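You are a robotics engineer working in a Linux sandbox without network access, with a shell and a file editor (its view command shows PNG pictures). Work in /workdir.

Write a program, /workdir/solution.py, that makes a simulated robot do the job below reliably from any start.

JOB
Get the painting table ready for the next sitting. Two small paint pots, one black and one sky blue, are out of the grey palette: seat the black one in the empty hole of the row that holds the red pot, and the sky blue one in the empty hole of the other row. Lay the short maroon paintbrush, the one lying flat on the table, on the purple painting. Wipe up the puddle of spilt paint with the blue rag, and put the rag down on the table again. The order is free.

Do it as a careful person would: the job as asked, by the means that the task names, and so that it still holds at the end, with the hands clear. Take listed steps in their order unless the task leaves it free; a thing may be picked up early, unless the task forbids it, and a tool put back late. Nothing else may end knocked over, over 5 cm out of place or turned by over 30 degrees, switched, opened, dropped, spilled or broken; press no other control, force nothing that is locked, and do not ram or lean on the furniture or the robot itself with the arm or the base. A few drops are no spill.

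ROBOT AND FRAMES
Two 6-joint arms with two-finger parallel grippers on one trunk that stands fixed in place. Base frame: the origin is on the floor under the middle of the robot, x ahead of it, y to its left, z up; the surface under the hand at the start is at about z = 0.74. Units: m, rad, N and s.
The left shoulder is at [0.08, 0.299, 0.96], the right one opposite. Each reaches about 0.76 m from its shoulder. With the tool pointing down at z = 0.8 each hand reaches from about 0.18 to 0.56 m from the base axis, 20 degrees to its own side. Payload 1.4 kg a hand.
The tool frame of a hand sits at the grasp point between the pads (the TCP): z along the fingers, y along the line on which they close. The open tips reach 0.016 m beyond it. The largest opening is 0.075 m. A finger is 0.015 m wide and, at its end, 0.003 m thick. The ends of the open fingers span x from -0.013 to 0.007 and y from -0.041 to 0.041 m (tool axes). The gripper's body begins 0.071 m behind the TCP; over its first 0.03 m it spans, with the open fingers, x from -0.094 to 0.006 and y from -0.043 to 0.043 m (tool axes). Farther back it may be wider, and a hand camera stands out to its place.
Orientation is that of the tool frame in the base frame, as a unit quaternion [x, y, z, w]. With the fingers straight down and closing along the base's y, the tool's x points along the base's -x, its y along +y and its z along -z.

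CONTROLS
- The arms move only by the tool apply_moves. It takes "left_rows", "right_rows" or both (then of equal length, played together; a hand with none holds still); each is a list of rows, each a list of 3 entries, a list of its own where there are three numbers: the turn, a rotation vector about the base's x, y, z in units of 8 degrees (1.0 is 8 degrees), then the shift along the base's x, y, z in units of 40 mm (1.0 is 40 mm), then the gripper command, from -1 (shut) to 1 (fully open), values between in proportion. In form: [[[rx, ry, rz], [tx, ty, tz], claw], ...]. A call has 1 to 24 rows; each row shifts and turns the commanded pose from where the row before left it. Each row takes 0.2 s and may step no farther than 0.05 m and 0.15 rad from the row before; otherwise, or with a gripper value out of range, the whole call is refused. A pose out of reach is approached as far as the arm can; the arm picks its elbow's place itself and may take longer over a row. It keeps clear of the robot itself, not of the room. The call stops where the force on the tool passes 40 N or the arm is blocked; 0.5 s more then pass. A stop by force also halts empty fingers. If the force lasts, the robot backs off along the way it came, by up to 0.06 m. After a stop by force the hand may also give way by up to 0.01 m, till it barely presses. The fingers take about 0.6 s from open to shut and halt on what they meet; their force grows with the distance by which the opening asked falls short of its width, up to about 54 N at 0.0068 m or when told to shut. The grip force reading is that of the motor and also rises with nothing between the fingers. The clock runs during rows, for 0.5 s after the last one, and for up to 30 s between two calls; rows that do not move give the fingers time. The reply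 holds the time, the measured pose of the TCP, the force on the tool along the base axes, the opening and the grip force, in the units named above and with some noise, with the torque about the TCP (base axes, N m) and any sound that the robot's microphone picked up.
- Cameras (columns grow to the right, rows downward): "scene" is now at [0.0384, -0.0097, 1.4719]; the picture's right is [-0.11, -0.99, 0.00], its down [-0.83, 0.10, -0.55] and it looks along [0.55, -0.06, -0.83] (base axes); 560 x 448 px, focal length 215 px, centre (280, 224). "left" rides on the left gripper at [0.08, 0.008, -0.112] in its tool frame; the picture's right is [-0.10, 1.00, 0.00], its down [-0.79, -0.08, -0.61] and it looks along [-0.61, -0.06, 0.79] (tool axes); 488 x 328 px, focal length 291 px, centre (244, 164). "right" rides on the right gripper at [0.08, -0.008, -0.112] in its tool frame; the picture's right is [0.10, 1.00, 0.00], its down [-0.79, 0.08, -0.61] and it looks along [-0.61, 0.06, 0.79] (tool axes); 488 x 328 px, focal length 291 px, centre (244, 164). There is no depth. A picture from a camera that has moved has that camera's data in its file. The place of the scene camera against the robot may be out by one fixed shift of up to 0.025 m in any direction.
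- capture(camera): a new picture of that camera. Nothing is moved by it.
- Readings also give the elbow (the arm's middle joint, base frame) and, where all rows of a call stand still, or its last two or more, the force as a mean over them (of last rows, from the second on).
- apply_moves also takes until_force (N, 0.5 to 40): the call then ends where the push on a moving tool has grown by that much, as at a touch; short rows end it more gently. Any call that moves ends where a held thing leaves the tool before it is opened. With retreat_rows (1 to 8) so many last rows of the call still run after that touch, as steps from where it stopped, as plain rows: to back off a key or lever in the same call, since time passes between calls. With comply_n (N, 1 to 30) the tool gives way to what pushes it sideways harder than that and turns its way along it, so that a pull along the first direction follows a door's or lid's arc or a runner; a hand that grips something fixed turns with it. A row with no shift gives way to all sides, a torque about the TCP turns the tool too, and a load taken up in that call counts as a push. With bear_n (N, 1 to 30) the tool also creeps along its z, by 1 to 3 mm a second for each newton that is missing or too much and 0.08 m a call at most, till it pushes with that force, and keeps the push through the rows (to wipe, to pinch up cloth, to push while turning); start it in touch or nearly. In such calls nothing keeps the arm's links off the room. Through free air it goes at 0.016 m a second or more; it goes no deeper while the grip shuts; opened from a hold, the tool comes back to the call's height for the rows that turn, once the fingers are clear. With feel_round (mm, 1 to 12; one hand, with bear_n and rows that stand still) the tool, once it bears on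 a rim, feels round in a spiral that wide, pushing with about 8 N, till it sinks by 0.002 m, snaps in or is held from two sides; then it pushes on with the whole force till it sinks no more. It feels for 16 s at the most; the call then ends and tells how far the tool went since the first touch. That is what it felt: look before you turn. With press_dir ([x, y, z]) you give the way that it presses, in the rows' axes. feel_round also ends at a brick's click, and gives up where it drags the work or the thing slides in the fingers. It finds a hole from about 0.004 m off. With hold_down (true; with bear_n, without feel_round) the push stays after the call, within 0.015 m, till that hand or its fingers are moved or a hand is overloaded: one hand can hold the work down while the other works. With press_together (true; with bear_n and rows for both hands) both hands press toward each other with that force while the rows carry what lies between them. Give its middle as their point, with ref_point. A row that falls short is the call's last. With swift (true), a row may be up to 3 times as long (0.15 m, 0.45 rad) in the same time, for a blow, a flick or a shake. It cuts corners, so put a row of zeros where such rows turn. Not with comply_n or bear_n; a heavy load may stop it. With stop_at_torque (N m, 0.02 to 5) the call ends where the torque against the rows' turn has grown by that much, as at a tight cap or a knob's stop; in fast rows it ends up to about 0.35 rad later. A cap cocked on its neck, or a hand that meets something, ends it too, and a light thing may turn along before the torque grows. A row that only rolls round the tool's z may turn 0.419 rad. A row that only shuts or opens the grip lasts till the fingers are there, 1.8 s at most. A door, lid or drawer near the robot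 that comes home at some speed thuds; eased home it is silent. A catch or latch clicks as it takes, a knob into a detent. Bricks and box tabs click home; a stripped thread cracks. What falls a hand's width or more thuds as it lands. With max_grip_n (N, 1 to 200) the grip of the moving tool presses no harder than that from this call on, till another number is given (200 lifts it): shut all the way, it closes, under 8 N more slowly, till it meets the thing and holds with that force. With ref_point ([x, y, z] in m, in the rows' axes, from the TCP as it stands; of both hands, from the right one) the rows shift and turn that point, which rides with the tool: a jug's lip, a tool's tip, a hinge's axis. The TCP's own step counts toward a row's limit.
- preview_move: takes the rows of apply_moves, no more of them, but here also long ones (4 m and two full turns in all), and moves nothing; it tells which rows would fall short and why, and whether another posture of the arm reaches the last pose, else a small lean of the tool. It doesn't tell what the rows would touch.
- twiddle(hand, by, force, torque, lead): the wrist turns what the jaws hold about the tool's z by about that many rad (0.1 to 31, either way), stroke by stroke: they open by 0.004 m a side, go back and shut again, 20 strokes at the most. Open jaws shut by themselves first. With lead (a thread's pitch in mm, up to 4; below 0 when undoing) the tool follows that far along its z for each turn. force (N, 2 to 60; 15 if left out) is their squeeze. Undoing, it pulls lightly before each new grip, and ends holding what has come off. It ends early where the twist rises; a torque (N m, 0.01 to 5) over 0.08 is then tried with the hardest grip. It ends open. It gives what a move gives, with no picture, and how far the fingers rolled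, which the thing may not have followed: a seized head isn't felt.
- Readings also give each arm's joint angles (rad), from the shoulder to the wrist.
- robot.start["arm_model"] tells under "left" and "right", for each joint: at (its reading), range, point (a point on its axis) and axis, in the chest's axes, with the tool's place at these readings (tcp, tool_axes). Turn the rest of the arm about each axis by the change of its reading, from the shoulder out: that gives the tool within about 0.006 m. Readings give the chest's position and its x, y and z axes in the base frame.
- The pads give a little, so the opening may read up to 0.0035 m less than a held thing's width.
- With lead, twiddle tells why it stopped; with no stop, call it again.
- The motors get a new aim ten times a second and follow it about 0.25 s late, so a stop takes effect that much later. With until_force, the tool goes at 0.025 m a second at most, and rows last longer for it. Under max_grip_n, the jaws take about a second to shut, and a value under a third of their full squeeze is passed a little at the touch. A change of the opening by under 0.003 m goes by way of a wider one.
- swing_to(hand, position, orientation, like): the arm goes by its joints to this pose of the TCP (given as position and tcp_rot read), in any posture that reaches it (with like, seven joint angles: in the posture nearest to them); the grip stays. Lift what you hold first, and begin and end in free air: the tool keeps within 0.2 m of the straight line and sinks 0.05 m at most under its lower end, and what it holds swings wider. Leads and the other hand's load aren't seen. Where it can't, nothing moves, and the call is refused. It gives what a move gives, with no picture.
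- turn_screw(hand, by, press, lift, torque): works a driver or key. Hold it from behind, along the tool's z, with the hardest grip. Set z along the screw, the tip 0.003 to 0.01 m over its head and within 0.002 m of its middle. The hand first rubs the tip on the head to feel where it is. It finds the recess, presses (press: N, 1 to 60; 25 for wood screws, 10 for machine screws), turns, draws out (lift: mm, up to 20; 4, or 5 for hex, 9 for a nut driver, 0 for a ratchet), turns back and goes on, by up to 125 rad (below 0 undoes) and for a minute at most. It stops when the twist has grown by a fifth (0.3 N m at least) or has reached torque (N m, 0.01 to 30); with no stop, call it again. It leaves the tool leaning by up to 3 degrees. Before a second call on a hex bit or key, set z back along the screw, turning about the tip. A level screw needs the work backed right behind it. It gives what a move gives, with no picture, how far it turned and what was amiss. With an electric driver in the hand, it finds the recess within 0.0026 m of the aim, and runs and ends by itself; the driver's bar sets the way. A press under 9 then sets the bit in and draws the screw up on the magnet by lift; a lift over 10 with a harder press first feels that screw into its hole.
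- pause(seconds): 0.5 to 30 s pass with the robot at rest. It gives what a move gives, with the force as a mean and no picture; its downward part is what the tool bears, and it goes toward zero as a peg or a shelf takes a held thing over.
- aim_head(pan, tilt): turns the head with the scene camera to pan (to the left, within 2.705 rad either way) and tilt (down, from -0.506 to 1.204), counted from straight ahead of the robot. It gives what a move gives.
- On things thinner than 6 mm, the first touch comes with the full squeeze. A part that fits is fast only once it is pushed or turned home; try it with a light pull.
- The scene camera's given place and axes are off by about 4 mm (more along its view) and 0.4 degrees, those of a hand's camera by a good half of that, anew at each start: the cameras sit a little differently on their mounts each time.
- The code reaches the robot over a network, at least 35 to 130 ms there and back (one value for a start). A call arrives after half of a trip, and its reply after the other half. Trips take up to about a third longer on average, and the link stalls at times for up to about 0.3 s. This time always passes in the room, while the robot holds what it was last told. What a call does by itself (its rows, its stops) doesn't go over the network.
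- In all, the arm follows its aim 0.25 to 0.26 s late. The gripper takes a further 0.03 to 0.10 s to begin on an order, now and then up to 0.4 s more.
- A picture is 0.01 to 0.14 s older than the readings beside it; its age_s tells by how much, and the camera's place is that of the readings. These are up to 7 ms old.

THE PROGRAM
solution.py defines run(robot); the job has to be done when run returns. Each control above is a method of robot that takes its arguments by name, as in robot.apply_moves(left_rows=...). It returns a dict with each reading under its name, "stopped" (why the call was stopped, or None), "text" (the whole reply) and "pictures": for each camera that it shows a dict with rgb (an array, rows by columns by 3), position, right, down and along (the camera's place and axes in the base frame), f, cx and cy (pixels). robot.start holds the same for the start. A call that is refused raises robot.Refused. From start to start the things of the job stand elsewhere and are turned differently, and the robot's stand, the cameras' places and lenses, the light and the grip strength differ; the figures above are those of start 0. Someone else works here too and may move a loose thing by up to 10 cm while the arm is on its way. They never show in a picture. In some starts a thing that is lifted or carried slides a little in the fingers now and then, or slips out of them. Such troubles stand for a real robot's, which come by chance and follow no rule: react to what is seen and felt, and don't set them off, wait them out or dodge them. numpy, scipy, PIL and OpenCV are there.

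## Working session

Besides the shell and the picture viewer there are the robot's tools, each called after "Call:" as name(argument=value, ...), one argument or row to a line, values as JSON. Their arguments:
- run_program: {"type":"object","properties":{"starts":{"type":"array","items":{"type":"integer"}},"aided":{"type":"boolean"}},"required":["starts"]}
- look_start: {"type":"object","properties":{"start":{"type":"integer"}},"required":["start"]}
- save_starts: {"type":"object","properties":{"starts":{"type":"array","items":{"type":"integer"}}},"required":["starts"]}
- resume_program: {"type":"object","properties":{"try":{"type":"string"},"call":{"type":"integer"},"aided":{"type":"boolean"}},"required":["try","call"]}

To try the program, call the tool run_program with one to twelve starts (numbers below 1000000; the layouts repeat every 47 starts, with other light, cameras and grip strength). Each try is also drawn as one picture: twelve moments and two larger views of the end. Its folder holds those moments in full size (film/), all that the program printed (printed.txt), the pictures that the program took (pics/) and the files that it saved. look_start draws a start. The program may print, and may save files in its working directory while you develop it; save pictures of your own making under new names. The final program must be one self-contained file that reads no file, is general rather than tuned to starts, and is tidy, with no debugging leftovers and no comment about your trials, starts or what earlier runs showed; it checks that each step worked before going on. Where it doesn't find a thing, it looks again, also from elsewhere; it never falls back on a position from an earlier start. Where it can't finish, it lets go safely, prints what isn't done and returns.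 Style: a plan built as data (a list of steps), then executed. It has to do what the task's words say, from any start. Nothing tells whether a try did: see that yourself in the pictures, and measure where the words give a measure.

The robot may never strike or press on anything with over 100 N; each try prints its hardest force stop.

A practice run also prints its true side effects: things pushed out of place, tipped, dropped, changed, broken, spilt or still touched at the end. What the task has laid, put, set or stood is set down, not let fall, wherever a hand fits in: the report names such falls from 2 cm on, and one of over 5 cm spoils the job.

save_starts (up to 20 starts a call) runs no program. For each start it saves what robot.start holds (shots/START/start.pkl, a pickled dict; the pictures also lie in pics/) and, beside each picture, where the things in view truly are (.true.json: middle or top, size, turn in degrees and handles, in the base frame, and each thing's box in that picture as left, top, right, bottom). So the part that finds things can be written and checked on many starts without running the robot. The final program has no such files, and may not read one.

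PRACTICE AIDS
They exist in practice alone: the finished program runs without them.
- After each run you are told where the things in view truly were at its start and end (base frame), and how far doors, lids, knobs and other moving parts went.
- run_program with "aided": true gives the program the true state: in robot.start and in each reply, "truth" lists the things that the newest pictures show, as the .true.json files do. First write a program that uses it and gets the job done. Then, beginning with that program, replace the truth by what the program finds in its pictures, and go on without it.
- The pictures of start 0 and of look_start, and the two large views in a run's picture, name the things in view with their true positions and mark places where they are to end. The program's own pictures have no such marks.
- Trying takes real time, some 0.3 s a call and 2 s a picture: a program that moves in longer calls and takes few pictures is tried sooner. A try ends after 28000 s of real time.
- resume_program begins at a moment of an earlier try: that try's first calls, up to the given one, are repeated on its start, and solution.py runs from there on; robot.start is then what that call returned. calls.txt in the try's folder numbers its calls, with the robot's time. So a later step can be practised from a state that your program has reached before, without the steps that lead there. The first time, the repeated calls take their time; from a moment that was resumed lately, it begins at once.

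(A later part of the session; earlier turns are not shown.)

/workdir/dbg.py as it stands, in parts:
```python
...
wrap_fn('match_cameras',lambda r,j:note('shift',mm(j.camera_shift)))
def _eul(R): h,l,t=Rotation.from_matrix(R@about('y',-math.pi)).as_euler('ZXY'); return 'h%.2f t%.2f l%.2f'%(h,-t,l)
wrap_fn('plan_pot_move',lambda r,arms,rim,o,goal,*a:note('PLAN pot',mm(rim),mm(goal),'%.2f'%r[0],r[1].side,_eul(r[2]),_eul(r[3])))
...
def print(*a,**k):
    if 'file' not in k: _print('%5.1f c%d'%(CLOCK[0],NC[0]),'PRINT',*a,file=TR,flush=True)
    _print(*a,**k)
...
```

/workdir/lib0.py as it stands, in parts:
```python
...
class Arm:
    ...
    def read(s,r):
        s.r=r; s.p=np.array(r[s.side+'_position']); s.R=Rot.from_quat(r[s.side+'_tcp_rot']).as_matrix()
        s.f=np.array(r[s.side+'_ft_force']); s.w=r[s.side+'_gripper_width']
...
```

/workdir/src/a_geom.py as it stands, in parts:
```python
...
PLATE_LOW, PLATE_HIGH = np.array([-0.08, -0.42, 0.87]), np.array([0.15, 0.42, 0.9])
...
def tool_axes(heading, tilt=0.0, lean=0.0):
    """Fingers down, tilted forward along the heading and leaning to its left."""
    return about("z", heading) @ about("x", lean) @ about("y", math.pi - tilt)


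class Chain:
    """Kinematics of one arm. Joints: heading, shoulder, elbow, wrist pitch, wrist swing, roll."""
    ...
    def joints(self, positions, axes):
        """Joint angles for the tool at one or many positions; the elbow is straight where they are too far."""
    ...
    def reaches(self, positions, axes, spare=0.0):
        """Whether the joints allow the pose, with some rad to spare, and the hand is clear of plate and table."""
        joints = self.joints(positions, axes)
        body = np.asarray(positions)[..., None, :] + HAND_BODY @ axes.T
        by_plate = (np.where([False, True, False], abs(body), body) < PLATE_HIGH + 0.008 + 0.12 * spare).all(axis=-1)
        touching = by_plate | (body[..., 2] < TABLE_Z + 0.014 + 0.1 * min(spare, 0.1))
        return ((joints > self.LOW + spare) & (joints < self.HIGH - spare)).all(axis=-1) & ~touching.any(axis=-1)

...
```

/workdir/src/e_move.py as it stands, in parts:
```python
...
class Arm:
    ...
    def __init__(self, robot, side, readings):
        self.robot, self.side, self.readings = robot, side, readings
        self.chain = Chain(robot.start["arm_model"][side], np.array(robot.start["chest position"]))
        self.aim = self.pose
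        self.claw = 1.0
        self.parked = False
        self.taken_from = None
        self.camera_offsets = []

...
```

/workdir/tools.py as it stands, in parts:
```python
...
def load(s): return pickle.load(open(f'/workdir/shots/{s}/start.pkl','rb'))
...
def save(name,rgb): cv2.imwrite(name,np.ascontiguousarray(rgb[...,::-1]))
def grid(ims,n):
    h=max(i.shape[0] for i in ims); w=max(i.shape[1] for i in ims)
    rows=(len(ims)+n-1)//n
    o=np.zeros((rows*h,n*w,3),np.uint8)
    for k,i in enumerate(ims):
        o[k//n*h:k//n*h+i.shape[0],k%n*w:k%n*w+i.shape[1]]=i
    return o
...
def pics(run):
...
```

Call:
run_program(
  starts=[1],
  aided=true,
)

```text
start 1: the program ran to its end; ended at 90 s after 703 calls; force stops 0; side effects: none; picture: runs/015_start1/film.png
truly, at the start (base frame, m): black paint pot middle [0.203, 0.373, 0.748], turned 90.0 degrees; near right palette socket top [0.491, 0.361, 0.743], turned 180.0 degrees; sky blue paint pot middle [0.304, 0.203, 0.748], turned -87.0 degrees; far right palette socket top [0.49, 0.319, 0.743], turned 180.0 degrees; short maroon paintbrush middle [0.251, 0.019, 0.744], turned -149.0 degrees; painted canvas panel middle [0.707, 0.033, 0.742], turned 133.0 degrees; paint rag middle [0.467, 0.529, 0.749]; painting table top [0.519, 0.315, 0.74], turned 180.0 degrees; grey paint pot middle [0.533, 0.36, 0.751], turned -32.0 degrees; mauve paint pot middle [0.532, 0.318, 0.751], turned 5.0 degrees; red paint pot middle [0.575, 0.359, 0.751], turned -69.0 degrees; rinse bowl middle [0.591, 0.463, 0.766], turned -145.0 degrees; pink paint pot middle [0.574, 0.317, 0.751], turned -32.0 degrees; paint palette middle [0.596, 0.338, 0.748], turned 179.0 degrees; coral paint pot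 middle [0.617, 0.358, 0.751], turned 5.0 degrees; ice blue paint pot middle [0.616, 0.316, 0.751], turned 116.0 degrees
truly, at the end (base frame, m): black paint pot middle [0.203, 0.373, 0.748], turned 90.0 degrees; near right palette socket top [0.491, 0.361, 0.743], turned 180.0 degrees; sky blue paint pot middle [0.304, 0.203, 0.748], turned -87.0 degrees; far right palette socket top [0.49, 0.319, 0.743], turned 180.0 degrees; short maroon paintbrush middle [0.251, 0.019, 0.744], turned -149.0 degrees; painted canvas panel middle [0.707, 0.033, 0.742], turned 133.0 degrees; paint rag middle [0.467, 0.529, 0.749]; painting table top [0.519, 0.315, 0.74], turned 180.0 degrees; mauve paint pot middle [0.532, 0.318, 0.751], turned 5.0 degrees; grey paint pot middle [0.533, 0.36, 0.751], turned -32.0 degrees; pink paint pot middle [0.574, 0.317, 0.751], turned -32.0 degrees; red paint pot middle [0.575, 0.359, 0.751], turned -69.0 degrees; paint palette middle [0.596, 0.338, 0.748], turned 179.0 degrees; ice blue paint pot middle [0.616, 0.316, 0.751], turned 116.0 degrees; coral paint pot middle [0.617, 0.358, 0.751], turned 5.0 degrees; rinse bowl middle [0.591, 0.463, 0.766], turned -145.0 degrees
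(array([0.26147059, 0.30179746, 0.83      ]), -1.0769876987066214, 0.7139104958593592, np.float64(0.0), 'every row is in reach')
(array([0.17141737, 0.50589753, 0.8       ]), 2.2800829222362635, 0.11629166323054824, np.float64(-0.25), 'every row is in reach')
(array([0.25244975, 0.10960897, 0.8       ]), -1.7029213983720197, 0.5475298015973533, np.float64(0.25), 'every row is in reach')
```

```bash
cd /workdir && cat > tcol.py <<'E'
exec(open('src/a_geom.py').read())
from tools import *
import re,collections
np.set_printoptions(suppress=True,precision=3,linewidth=200)
O=pickle.load(open('runs/015_start1/out.pkl','rb')); s=load(1); ch=Chain(s['arm_model']['left'],np.array(s['chest position']))
print(collections.Counter(re.sub(r'short by[^;)]*','',o[4])[:170] for o in O).most_common(12))
for p,h,t,l,x in O:
    if 'every row' not in x:
        m=re.findall(r'row (\d): ([^;]*); short by ([\d.]+)',x)
        print(p,'h%.2f t%.2f l%.2f'%(h,t,l),ch.joints(p,tool_axes(h,t,l)).round(2),[(a,b[-12:],c) for a,b,c in m],'spare', [sp for sp in (.04,.08,.17,.28) if ch.reaches(p,tool_axes(h,t,l),sp)][-1:])
E
python tcol.py | head -90
```

```text
[('every row is in reach', 568), ("left hand would fall short: row 3 (row 3: the arm would meet the robot's body; ; no clear posture reaches the last pose from here)", 30), ("left hand would fall short: row 3 (row 3: the arm would meet the robot's body; ; no clear posture reaches the last pose from here; it does with the tool turned by [-0.262", 7), ("left hand would fall short: row 3 (row 3: the arm would meet the robot's body; ; no clear posture reaches the last pose from here; it does with the tool turned by [-0.07,", 6), ("left hand would fall short: row 3 (row 3: the arm would meet the robot's body; ; no clear posture reaches the last pose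 from here; it does with the tool turned by [-0.14,", 5), ("left hand would fall short: row 3 (row 3: the arm would meet the robot's body; ; no clear posture reaches the last pose from here; it does with the tool turned by [-0.175", 5), ("left hand would fall short: row 3 (row 3: the arm would meet the robot's body; ; no clear posture reaches the last pose from here; it does with the tool turned by [0.087,", 5), ("left hand would fall short: row 3 (row 3: the arm would meet the robot's body; ; no clear posture reaches the last pose from here; it does with the tool turned by [-0.017", 5), ("left hand would fall short: row 3 (row 3: the arm would meet the robot's body; ; no clear posture reaches the last pose from here; it does with the tool turned by [0.0, 0", 4), ("left hand would fall short: row 3 (row 3: the arm would meet the robot's body; ; no clear posture reaches the last pose from here; it does with the tool turned by [-0.157", 4), ("left hand would fall short: row 3 (row 3: the arm would meet the robot's body; ; no clear posture reaches the last pose from here; it does with the tool turned by [0.017,", 4), ("left hand would fall short: row 3 (row 3: the arm would meet the robot's body; ; no clear posture reaches the last pose from here; it does with the tool turned by [-0.227", 4)]
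[0.203 0.207 0.8  ] h-1.53 t0.74 l-0.25 [-0.07  0.07  2.43  0.79  0.76  1.43] [('3', "robot's body", '0.016')] spare [0.04]
[0.26 0.13 0.76] h-2.16 t-0.24 l0.00 [-1.    0.5   2.03  0.71 -0.22  1.15] [('3', "robot's body", '0.015')] spare []
[0.227 0.201 0.76 ] h-1.34 t-0.33 l0.25 [-0.91  0.5   2.14  0.72 -0.35  0.34] [('3', "robot's body", '0.007')] spare []
[0.227 0.366 0.8  ] h1.94 t0.04 l0.00 [ 0.58 -0.05  2.42  0.76 -0.04 -1.35] [('3', "robot's body", '0.028')] spare [0.04]
[0.211 0.31  0.76 ] h-1.53 t-0.26 l-0.25 [-0.36  0.4   2.31  0.77 -0.14  1.17] [('3', "robot's body", '0.005')] spare [0.17]
[0.178 0.291 0.8  ] h-0.09 t-0.20 l0.00 [-0.08  0.12  2.34  0.89 -0.    0.01] [('3', "robot's body", '0.02')] spare []
[0.166 0.484 0.76 ] h2.01 t0.32 l0.00 [ 1.    0.16  2.44  0.37 -0.27 -0.98] [('3', "robot's body", '0.042')] spare [0.04]
[0.187 0.189 0.83 ] h-0.92 t-0.39 l0.00 [-0.79  0.37  1.95  1.22 -0.05  0.11] [('3', "robot's body", '0.017')] spare []
[0.19  0.337 0.83 ] h0.79 t-0.31 l0.00 [ 0.48  0.16  2.18  1.1   0.09 -0.29] [('3', "robot's body", '0.011')] spare [0.04]
[0.189 0.261 0.76 ] h-1.08 t-0.18 l-0.25 [-0.41  0.38  2.27  0.78  0.08  0.71] [('3', "robot's body", '0.016')] spare [0.04]
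[0.218 0.434 0.76 ] h2.22 t0.57 l0.00 [ 0.45  0.28  2.33  0.66 -0.56 -1.81] [('1', 'he shoulder)', '0.002')] spare [0.04]
[0.205 0.098 0.83 ] h-1.04 t-0.04 l0.00 [-0.96  0.29  1.89  1.   -0.    0.07] [('3', "robot's body", '0.006')] spare []
[0.226 0.007 0.76 ] h-1.65 t0.56 l0.00 [-0.96  0.41  2.15  0.13  0.35  0.61] [('3', "robot's body", '0.006')] spare [0.08]
[0.267 0.113 0.76 ] h-2.30 t0.63 l0.00 [-0.51  0.48  2.    0.81  0.61  1.83] [('1', 'he shoulder)', '0.004')] spare [0.08]
[0.207 0.37  0.8  ] h2.04 t-0.14 l0.00 [ 0.84 -0.02  2.45  0.76  0.13 -1.19] [('2', "robot's body", '0.009')] spare []
[0.295 0.11  0.76 ] h0.10 t0.36 l0.00 [-0.72  0.39  2.11  0.39 -0.26 -0.79] [('3', "robot's body", '0.008')] spare [0.04]
[0.202 0.301 0.76 ] h0.99 t-0.35 l0.00 [ 0.4   0.42  2.29  0.73  0.19 -0.56] [('3', "robot's body", '0.006')] spare []
[0.176 0.318 0.83 ] h0.75 t-0.44 l0.25 [ 0.31  0.3   2.12  1.22 -0.02 -0.51] [('3', "robot's body", '0.026')] spare [0.08]
[0.167 0.218 0.8  ] h0.40 t-0.29 l0.00 [-0.24  0.16  2.34  0.88  0.17 -0.62] [('3', "robot's body", '0.022')] spare []
[0.205 0.315 0.76 ] h1.44 t-0.40 l0.00 [ 0.64  0.41  2.35  0.66  0.28 -0.75] [('3', "robot's body", '0.02')] spare []
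[0.183 0.209 0.83 ] h-0.31 t-0.41 l0.00 [-0.5   0.32  2.02  1.19  0.08 -0.18] [('3', "robot's body", '0.006')] spare [0.17]
[0.214 0.164 0.76 ] h-1.27 t0.49 l-0.25 [-0.44  0.2   2.47  0.3   0.52  0.72] [('3', "robot's body", '0.007')] spare [0.08]
[0.295 0.385 0.76 ] h0.58 t0.56 l0.00 [ 0.29  0.17  2.58 -0.15 -0.16 -0.25] [('3', "robot's body", '0.008')] spare [0.04]
[0.299 0.256 0.76 ] h-0.24 t0.54 l-0.25 [ 0.04  0.2   2.56 -0.1   0.35  0.11] [('3', "robot's body", '0.01')] spare []
[0.194 0.403 0.76 ] h1.66 t0.37 l0.25 [ 0.46  0.22  2.39  0.62 -0.43 -1.17] [('3', "robot's body", '0.017')] spare [0.04]
[0.229 0.16  0.76 ] h-2.15 t0.66 l0.00 [-0.39  0.33  2.28  0.67  0.65  1.81] [('1', 'he shoulder)', '0.001')] spare [0.08]
[0.215 0.026 0.83 ] h-2.60 t0.03 l0.00 [-1.18  0.33  1.82  0.99  0.03  1.42] [('3', "robot's body", '0.011')] spare []
[0.291 0.502 0.83 ] h0.46 t0.74 l0.00 [ 0.81 -0.03  2.43  0.04  0.23  0.26] [('3', "robot's body", '0.016')] spare [0.04]
[ 0.174 -0.032  0.83 ] h-0.43 t-0.29 l0.00 [-1.08  0.77  1.21  1.39  0.18 -0.64] [('3', "robot's body", '0.017')] spare [0.08]
[0.214 0.248 0.83 ] h-1.89 t0.08 l0.00 [-0.52 -0.24  2.42  0.95  0.07  1.38] [('3', "robot's body", '0.011')] spare []
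[0.217 0.083 0.8  ] h-1.62 t-0.32 l0.00 [-1.11  0.61  1.65  1.16 -0.15  0.49] [('3', "robot's body", '0.016')] spare []
[ 0.183 -0.012  0.8  ] h-0.98 t-0.16 l-0.25 [-1.06  0.72  1.4   1.16  0.26 -0.04] [('3', "robot's body", '0.023')] spare []
[0.224 0.436 0.76 ] h1.82 t0.03 l0.00 [ 0.84  0.28  2.29  0.56 -0.03 -0.98] [('3', "robot's body", '0.006')] spare [0.08]
[0.246 0.417 0.76 ] h2.03 t0.46 l-0.25 [ 0.39  0.12  2.57  0.24 -0.48 -1.64] [('3', "robot's body", '0.019')] spare []
[0.166 0.202 0.83 ] h0.43 t-0.42 l0.25 [-0.36  0.3   2.11  1.21  0.14 -0.82] [('3', "robot's body", '0.028')] spare [0.08]
[0.245 0.134 0.8  ] h-1.93 t-0.27 l0.00 [-1.01  0.41  1.95  0.94 -0.21  0.9 ] [('3', "robot's body", '0.017')] spare []
[0.255 0.122 0.76 ] h-1.99 t-0.12 l0.00 [-0.95  0.48  2.01  0.71 -0.1   1.03] [('3', "robot's body", '0.007')] spare [0.08]
[0.201 0.159 0.76 ] h-1.11 t0.02 l-0.25 [-0.68  0.38  2.17  0.67  0.24  0.44] [('3', "robot's body", '0.009')] spare [0.04]
[0.17  0.454 0.76 ] h-0.18 t0.62 l-0.25 [1.3  0.33 2.32 0.68 0.64 1.46] [('3', "robot's body", '0.043')] spare []
[0.187 0.425 0.83 ] h2.10 t0.33 l0.25 [ 0.67  0.05  2.18  1.11 -0.36 -1.42] [('3', "robot's body", '0.022')] spare [0.08]
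[0.269 0.106 0.8  ] h-2.31 t0.08 l0.25 [-0.88  0.14  2.26  0.48  0.04  1.43] [('3', "robot's body", '0.011')] spare []
[0.216 0.307 0.8  ] h1.26 t-0.32 l0.00 [ 0.48  0.21  2.29  0.87  0.22 -0.75] [('3', "robot's body", '0.004')] spare [0.08]
[0.231 0.371 0.8  ] h-0.54 t0.72 l0.00 [ 0.81 -0.16  2.61  0.51  0.7   1.29] [('3', "robot's body", '0.028')] spare []
[0.215 0.03  0.8  ] h-1.29 t0.52 l-0.25 [-0.87  0.24  2.17  0.32  0.41  0.26] [('3', "robot's body", '0.006')] spare [0.08]
[0.214 0.397 0.83 ] h1.56 t-0.11 l0.00 [ 0.8   0.04  2.21  0.97  0.07 -0.76] [('3', "robot's body", '0.004')] spare [0.04]
[0.266 0.116 0.76 ] h-1.95 t-0.10 l0.25 [-0.99  0.4   2.18  0.41 -0.23  0.96] [('3', "robot's body", '0.005')] spare []
[ 0.194 -0.028  0.8  ] h-2.30 t0.53 l0.00 [-1.06  0.43  1.84  0.69  0.5   1.19] [('3', "robot's body", '0.03')] spare []
[0.204 0.076 0.83 ] h-2.20 t0.43 l0.25 [-0.94 -0.1   2.35  0.51  0.33  1.24] [('3', "robot's body", '0.025')] spare [0.08]
[0.235 0.154 0.76 ] h-1.71 t-0.32 l0.00 [-0.97  0.56  1.97  0.85 -0.21  0.71] [('3', "robot's body", '0.007')] spare [0.08]
[0.283 0.268 0.76 ] h0.66 t0.38 l0.00 [-0.22  0.17  2.44  0.28 -0.29 -0.84] [('3', "robot's body", '0.004')] spare [0.04]
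[0.181 0.475 0.76 ] h-0.24 t0.31 l0.00 [1.   0.19 2.4  0.46 0.29 1.23] [('3', "robot's body", '0.023')] spare [0.04]
[0.196 0.043 0.83 ] h-0.67 t-0.10 l0.00 [-1.01  0.46  1.65  1.12  0.03 -0.34] [('3', "robot's body", '0.004')] spare [0.04]
[0.231 0.124 0.76 ] h-1.74 t-0.08 l0.00 [-0.96  0.45  2.04  0.7  -0.06  0.77] [('3', "robot's body", '0.012')] spare [0.04]
[0.199 0.407 0.8  ] h1.53 t0.66 l0.25 [ 0.22  0.02  2.44  0.73 -0.69 -1.25] [('3', "robot's body", '0.019')] spare []
[0.199 0.331 0.83 ] h0.12 t-0.16 l0.00 [ 0.18  0.04  2.23  1.02 -0.01  0.07] [('3', "robot's body", '0.005')] spare [0.17]
[0.254 0.484 0.76 ] h0.58 t0.20 l0.25 [ 0.6   0.37  2.17  0.39 -0.24  0.07] [('3', "robot's body", '0.005')] spare []
[0.172 0.352 0.83 ] h-0.01 t-0.00 l0.00 [ 0.32 -0.23  2.42  0.95 -0.    0.33] [('3', "robot's body", '0.013')] spare [0.04]
[0.175 0.174 0.83 ] h-2.35 t0.54 l0.00 [-0.55 -0.14  2.36  1.05  0.52  1.83] [('1', 'he shoulder)', '0.006')] spare [0.08]
[0.213 0.235 0.76 ] h-1.77 t0.63 l0.00 [-0.02  0.17  2.52  0.59  0.62  1.79] [('3', "robot's body", '0.022')] spare []
[0.196 0.43  0.8  ] h1.59 t0.26 l0.25 [ 0.63  0.11  2.26  0.82 -0.35 -0.93] [('3', "robot's body", '0.016')] spare [0.04]
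[ 0.259 -0.043  0.76 ] h-2.07 t-0.04 l0.00 [-1.15  0.84  1.31  1.01 -0.03  0.92] [('3', "robot's body", '0.006')] spare [0.08]
[0.221 0.459 0.8  ] h2.20 t0.34 l-0.25 [ 0.74 -0.11  2.51  0.46 -0.31 -1.45] [('3', "robot's body", '0.023')] spare [0.17]
[ 0.182 -0.03   0.83 ] h-2.41 t0.49 l0.00 [-1.11  0.37  1.76  0.86  0.47  1.27] [('3', "robot's body", '0.029')] spare [0.17]
[0.204 0.021 0.8  ] h-1.37 t0.30 l-0.25 [-0.96  0.38  1.91  0.67  0.34  0.33] [('3', "robot's body", '0.011')] spare [0.08]
[0.205 0.355 0.76 ] h1.89 t-0.39 l0.25 [ 0.85  0.5   2.23  0.82  0.21 -1.05] [('3', "robot's body", '0.044')] spare [0.08]
[0.213 0.06  0.83 ] h-1.93 t0.37 l0.00 [-0.95  0.13  2.07  0.73  0.3   0.95] [('3', "robot's body", '0.005')] spare [0.08]
[0.25  0.117 0.76 ] h-2.07 t-0.16 l-0.25 [-0.94  0.64  1.77  1.02 -0.04  1.14] [('3', "robot's body", '0.006')] spare [0.08]
[0.202 0.125 0.83 ] h-0.91 t-0.02 l0.00 [-0.89  0.19  2.01  0.95 -0.    0.02] [('3', "robot's body", '0.006')] spare []
[0.196 0.086 0.8  ] h-1.42 t-0.07 l-0.25 [-0.96  0.48  1.8   1.04  0.19  0.49] [('3', "robot's body", '0.015')] spare [0.04]
[0.196 0.345 0.76 ] h1.61 t-0.39 l0.25 [ 0.74  0.51  2.2   0.86  0.14 -0.89] [('3', "robot's body", '0.029')] spare [0.04]
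[0.245 0.09  0.76 ] h-2.43 t0.64 l0.25 [-0.58  0.38  2.22  0.5   0.68  1.91] [('1', 'he shoulder)', '0.016')] spare []
[0.228 0.312 0.8  ] h1.37 t-0.36 l-0.25 [ 0.65  0.16  2.4   0.7   0.42 -0.65] [('3', "robot's body", '0.007')] spare [0.04]
[ 0.233 -0.026  0.76 ] h-1.66 t-0.18 l0.00 [-1.18  0.92  1.21  1.18 -0.09  0.48] [('3', "robot's body", '0.005')] spare [0.08]
[0.224 0.373 0.76 ] h1.80 t0.04 l0.00 [ 0.61  0.16  2.46  0.51 -0.04 -1.19] [('3', "robot's body", '0.02')] spare [0.08]
[0.251 0.031 0.8  ] h-1.88 t-0.35 l0.00 [-1.15  0.78  1.37  1.27 -0.23  0.69] [('3', "robot's body", '0.008')] spare [0.08]
[0.193 0.035 0.8  ] h-2.06 t0.62 l-0.25 [-0.86  0.38  1.95  0.77  0.66  1.11] [('3', "robot's body", '0.016')] spare [0.08]
[0.177 0.459 0.8  ] h-0.61 t-0.01 l-0.25 [0.75 0.26 2.12 1.01 0.04 1.37] [('3', "robot's body", '0.019')] spare [0.04]
[0.196 0.181 0.76 ] h-1.50 t-0.19 l-0.25 [-0.82  0.5   2.06  0.88  0.07  0.72] [('3', "robot's body", '0.016')] spare [0.04]
[0.221 0.157 0.76 ] h-1.67 t0.03 l0.00 [-0.86  0.31  2.25  0.57  0.02  0.81] [('3', "robot's body", '0.016')] spare []
[0.172 0.455 0.8  ] h1.62 t0.24 l0.00 [ 0.96 -0.06  2.42  0.6  -0.14 -0.65] [('3', "robot's body", '0.052')] spare []
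[ 0.234 -0.04   0.76 ] h-2.11 t0.24 l-0.25 [-1.05  0.83  1.31  1.09  0.33  1.04] [('3', "robot's body", '0.006')] spare [0.08]
[0.187 0.427 0.83 ] h-0.79 t-0.26 l0.00 [ 0.34  0.    2.31  0.94 -0.23  1.12] [('3', "robot's body", '0.014')] spare []
[0.208 0.249 0.76 ] h-1.26 t-0.32 l0.00 [-0.67  0.43  2.23  0.74 -0.18  0.56] [('3', "robot's body", '0.012')] spare [0.04]
[0.192 0.008 0.76 ] h-1.28 t0.11 l-0.25 [-1.04  0.61  1.75  0.74  0.27  0.22] [('3', "robot's body", '0.023')] spare []
[0.272 0.3   0.8  ] h0.84 t0.72 l0.25 [-0.41  0.11  2.37  0.62 -0.75 -1.13] [('3', "robot's body", '0.008')] spare []
[0.19  0.111 0.76 ] h-1.67 t0.57 l-0.25 [-0.67  0.28  2.36  0.35  0.6   0.87] [('3', "robot's body", '0.023')] spare []
[0.218 0.24  0.83 ] h-1.54 t0.59 l0.00 [-0.02 -0.28  2.47  0.91  0.59  1.5 ] [('3', "robot's body", '0.004')] spare [0.04]
[0.167 0.581 0.76 ] h1.47 t0.52 l0.00 [ 1.16  0.31  2.33  0.   -0.15 -0.27] [('3', "robot's body", '0.02')] spare [0.08]
[ 0.283 -0.014  0.83 ] h-2.25 t-0.40 l0.25 [-1.24  0.67  1.45  1.04 -0.47  0.95] [('3', "robot's body", '0.004')] spare [0.04]Exception ignored on flushing sys.stdout:
BrokenPipeError: [Errno 32] Broken pipe
```

```bash
cd /workdir && cat > tcol2.py <<'E'
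exec(open('src/a_geom.py').read())
from tools import *
import re
from scipy.optimize import least_squares
np.set_printoptions(suppress=True,precision=3,linewidth=200)
O=pickle.load(open('runs/015_start1/out.pkl','rb')); s=load(1); ch=Chain(s['arm_model']['left'],np.array(s['chest position']))
P=[];R=[];F=[]
for p,h,t,l,x in O:
    if 'every row' in x: P.append(p);R.append(tool_axes(h,t,l));F.append(0); continue
    m=re.findall(r'row (\d): ([^;]*); short by ([\d.]+)',x)
    if m[-1][0]=='3' and 'body' in m[-1][1]:
        P.append(p);R.append(tool_axes(h,t,l));F.append(1)
        P.append(p+[float(m[-1][2])+.003,0,0]);R.append(R[-1]);F.append(0)
        P.append(p+[max(float(m[-1][2])-.006,0),0,0]);R.append(R[-1]);F.append(1)
P.append(np.array([.197,.386,.815]));R.append(tool_axes(1.17,-.35));F.append(1)
P,R,F=map(np.array,(P,R,F)); print(len(F),F.sum(),ch.base)
def clear(v,P=P,R=R):
    S=v[:-3].reshape(-1,4); S=np.r_[S,S*[1,-1,1,1]]; C=P[:,None]+np.einsum('nij,kj->nki',R,S[:,:3])
    d=np.linalg.norm(C-np.clip(C,PLATE_LOW,PLATE_HIGH),axis=-1)
    b=np.linalg.norm(C-np.clip(C,[*ch.base[:2],.9],[*ch.base[:2],v[-1]]),axis=-1)-v[-2]
    return np.concatenate([d-S[:,3],b-S[:,3]],1)
best=None; rng=np.random.default_rng(0)
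for K in (3,4,5):
  best=None
  for it in range(14):
    v0=np.r_[np.array([[.08,.01,-.115,.035],[-.02,.03,-.085,.035],[-.044,0,-.16,.05],[.04,0,-.14,.03],[-.08,.02,-.09,.03]])[:K].ravel(),0,.045,.97]; v1=v0+rng.normal(0,.012,len(v0))*(it>0)
    res=lambda v:np.r_[np.maximum(np.where(F,1,-1)*clear(v).min(1)+.001,0)*1e3,(v-v0)*15]
    r=least_squares(res,v1,loss='soft_l1',f_scale=1.5,max_nfev=80)
    if best is None or r.cost<best.cost: best=r
  v=best.x; c=clear(v).min(1); print(K,round(best.cost,1),'\n',v[:-3].reshape(-1,4),v[-2:]); print('miss',np.sort(c[F==1])[-8:]*1e3,'false',np.sort(c[F==0])[:8]*1e3, 'active',np.bincount(clear(v).argmin(1)[F==1],minlength=4*K).reshape(4,K).tolist())
E
python tcol2.py
```

```text
938 247 [0.06 0.3  0.96]
3 1182.2 
 [[ 0.069  0.    -0.144  0.037]
 [-0.016  0.026 -0.09   0.056]
 [-0.066 -0.031 -0.107  0.05 ]] [0.06  0.981]
miss [14.063 14.518 15.32  16.019 16.019 18.329 23.701 26.157] false [-21.059 -19.951 -18.739 -17.525 -15.631 -14.799 -14.701 -11.835] active [[16, 61, 51], [9, 86, 12], [4, 0, 0], [8, 0, 0]]
4 1138.6 
 [[ 0.067 -0.    -0.145  0.038]
 [-0.006  0.036 -0.05   0.038]
 [-0.041 -0.017 -0.105  0.069]
 [ 0.057 -0.026 -0.125  0.025]] [0.061 1.001]
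miss [11.42  11.47  13.038 14.403 14.83  16.492 17.017 17.017] false [-21.519 -18.476 -18.123 -16.621 -16.515 -16.189 -12.872 -11.507] active [[6, 15, 101, 9], [14, 30, 48, 10], [9, 0, 0, 0], [5, 0, 0, 0]]
5 908.9 
 [[ 0.088  0.012 -0.039  0.   ]
 [-0.02   0.026 -0.097  0.057]
 [-0.049  0.015 -0.152  0.052]
 [ 0.077  0.01  -0.158  0.022]
 [-0.081  0.048 -0.098  0.032]] [0.033 0.985]
miss [10.57  12.42  13.61  13.61  13.768 18.011 18.093 20.803] false [-19.428 -15.162 -14.877 -14.553 -13.268 -11.671 -10.824 -10.019] active [[18, 59, 0, 16, 7], [6, 95, 6, 6, 34], [0, 0, 0, 0, 0], [0, 0, 0, 0, 0]]
```

```bash
cd /workdir && python - <<'E'
import pickle,re
O=pickle.load(open('runs/015_start1/out.pkl','rb'))
seen=set()
for o in O:
    k=re.sub(r'[-\d.]{3,}','#',o[4])
    if k not in seen: seen.add(k); print(o[4])
E
python - <<'E'
import pickle,cv2,numpy as np
from tools import *
P=pics('/workdir/runs/014_start12')
print([(k,p[1]) for k,p in enumerate(P)][28:])
save('/workdir/tmp/a.png',grid([cv2.resize(P[k][2]['rgb'][::-1,::-1],None,fx=1.5,fy=1.5) for k in (29,30,32,34)],2))
E
```

```text
every row is in reach
left hand would fall short: row 3 (row 3: the arm would meet the robot's body; short by 0.016 m and 0.0 rad; no clear posture reaches the last pose from here)
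left hand would fall short: row 3 (row 3: the arm would meet the robot's body; short by 0.015 m and 0.0 rad; no clear posture reaches the last pose from here; it does with the tool turned by [-0.052, 0.244, 0.052] rad about the base axes)
left hand would fall short: row 1, 2, 3 (row 1: joint 6 at its end (1 is at the shoulder); short by 0.002 m and 0.087 rad; no clear posture reaches the last pose from here; it does with the tool turned by [-0.489, 0.017, 0.209] rad about the base axes)
left hand would fall short: row 1 (row 1: joint 6 at its end (1 is at the shoulder); short by 0.004 m and 0.087 rad; another posture of the arm reaches the last pose)
left hand would fall short: row 2, 3 (row 2: the arm would meet the robot's body; short by 0.009 m and 0.0 rad; no clear posture reaches the last pose from here)
left hand would fall short: row 1, 3 (row 1: joint 6 at its end (1 is at the shoulder); short by 0.001 m and 0.052 rad; no clear posture reaches the last pose from here; it does with the tool turned by [0.105, 0.175, -0.157] rad about the base axes)
left hand would fall short: row 1, 2, 3 (row 1: joint 6 at its end (1 is at the shoulder); short by 0.006 m and 0.192 rad; no clear posture reaches the last pose from here)
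left hand would fall short: row 1, 3 (row 1: joint 4 at its end (1 is at the shoulder); short by 0.01 m and 0.035 rad; no clear posture reaches the last pose from here)
left hand would fall short: row 1, 3 (row 1: joint 6 at its end (1 is at the shoulder); short by 0.002 m and 0.07 rad; no clear posture reaches the last pose from here)
[(28, 'scene'), (29, 'right'), (30, 'right'), (31, 'scene'), (32, 'left'), (33, 'scene'), (34, 'left'), (35, 'scene'), (36, 'left'), (37, 'scene')]
```

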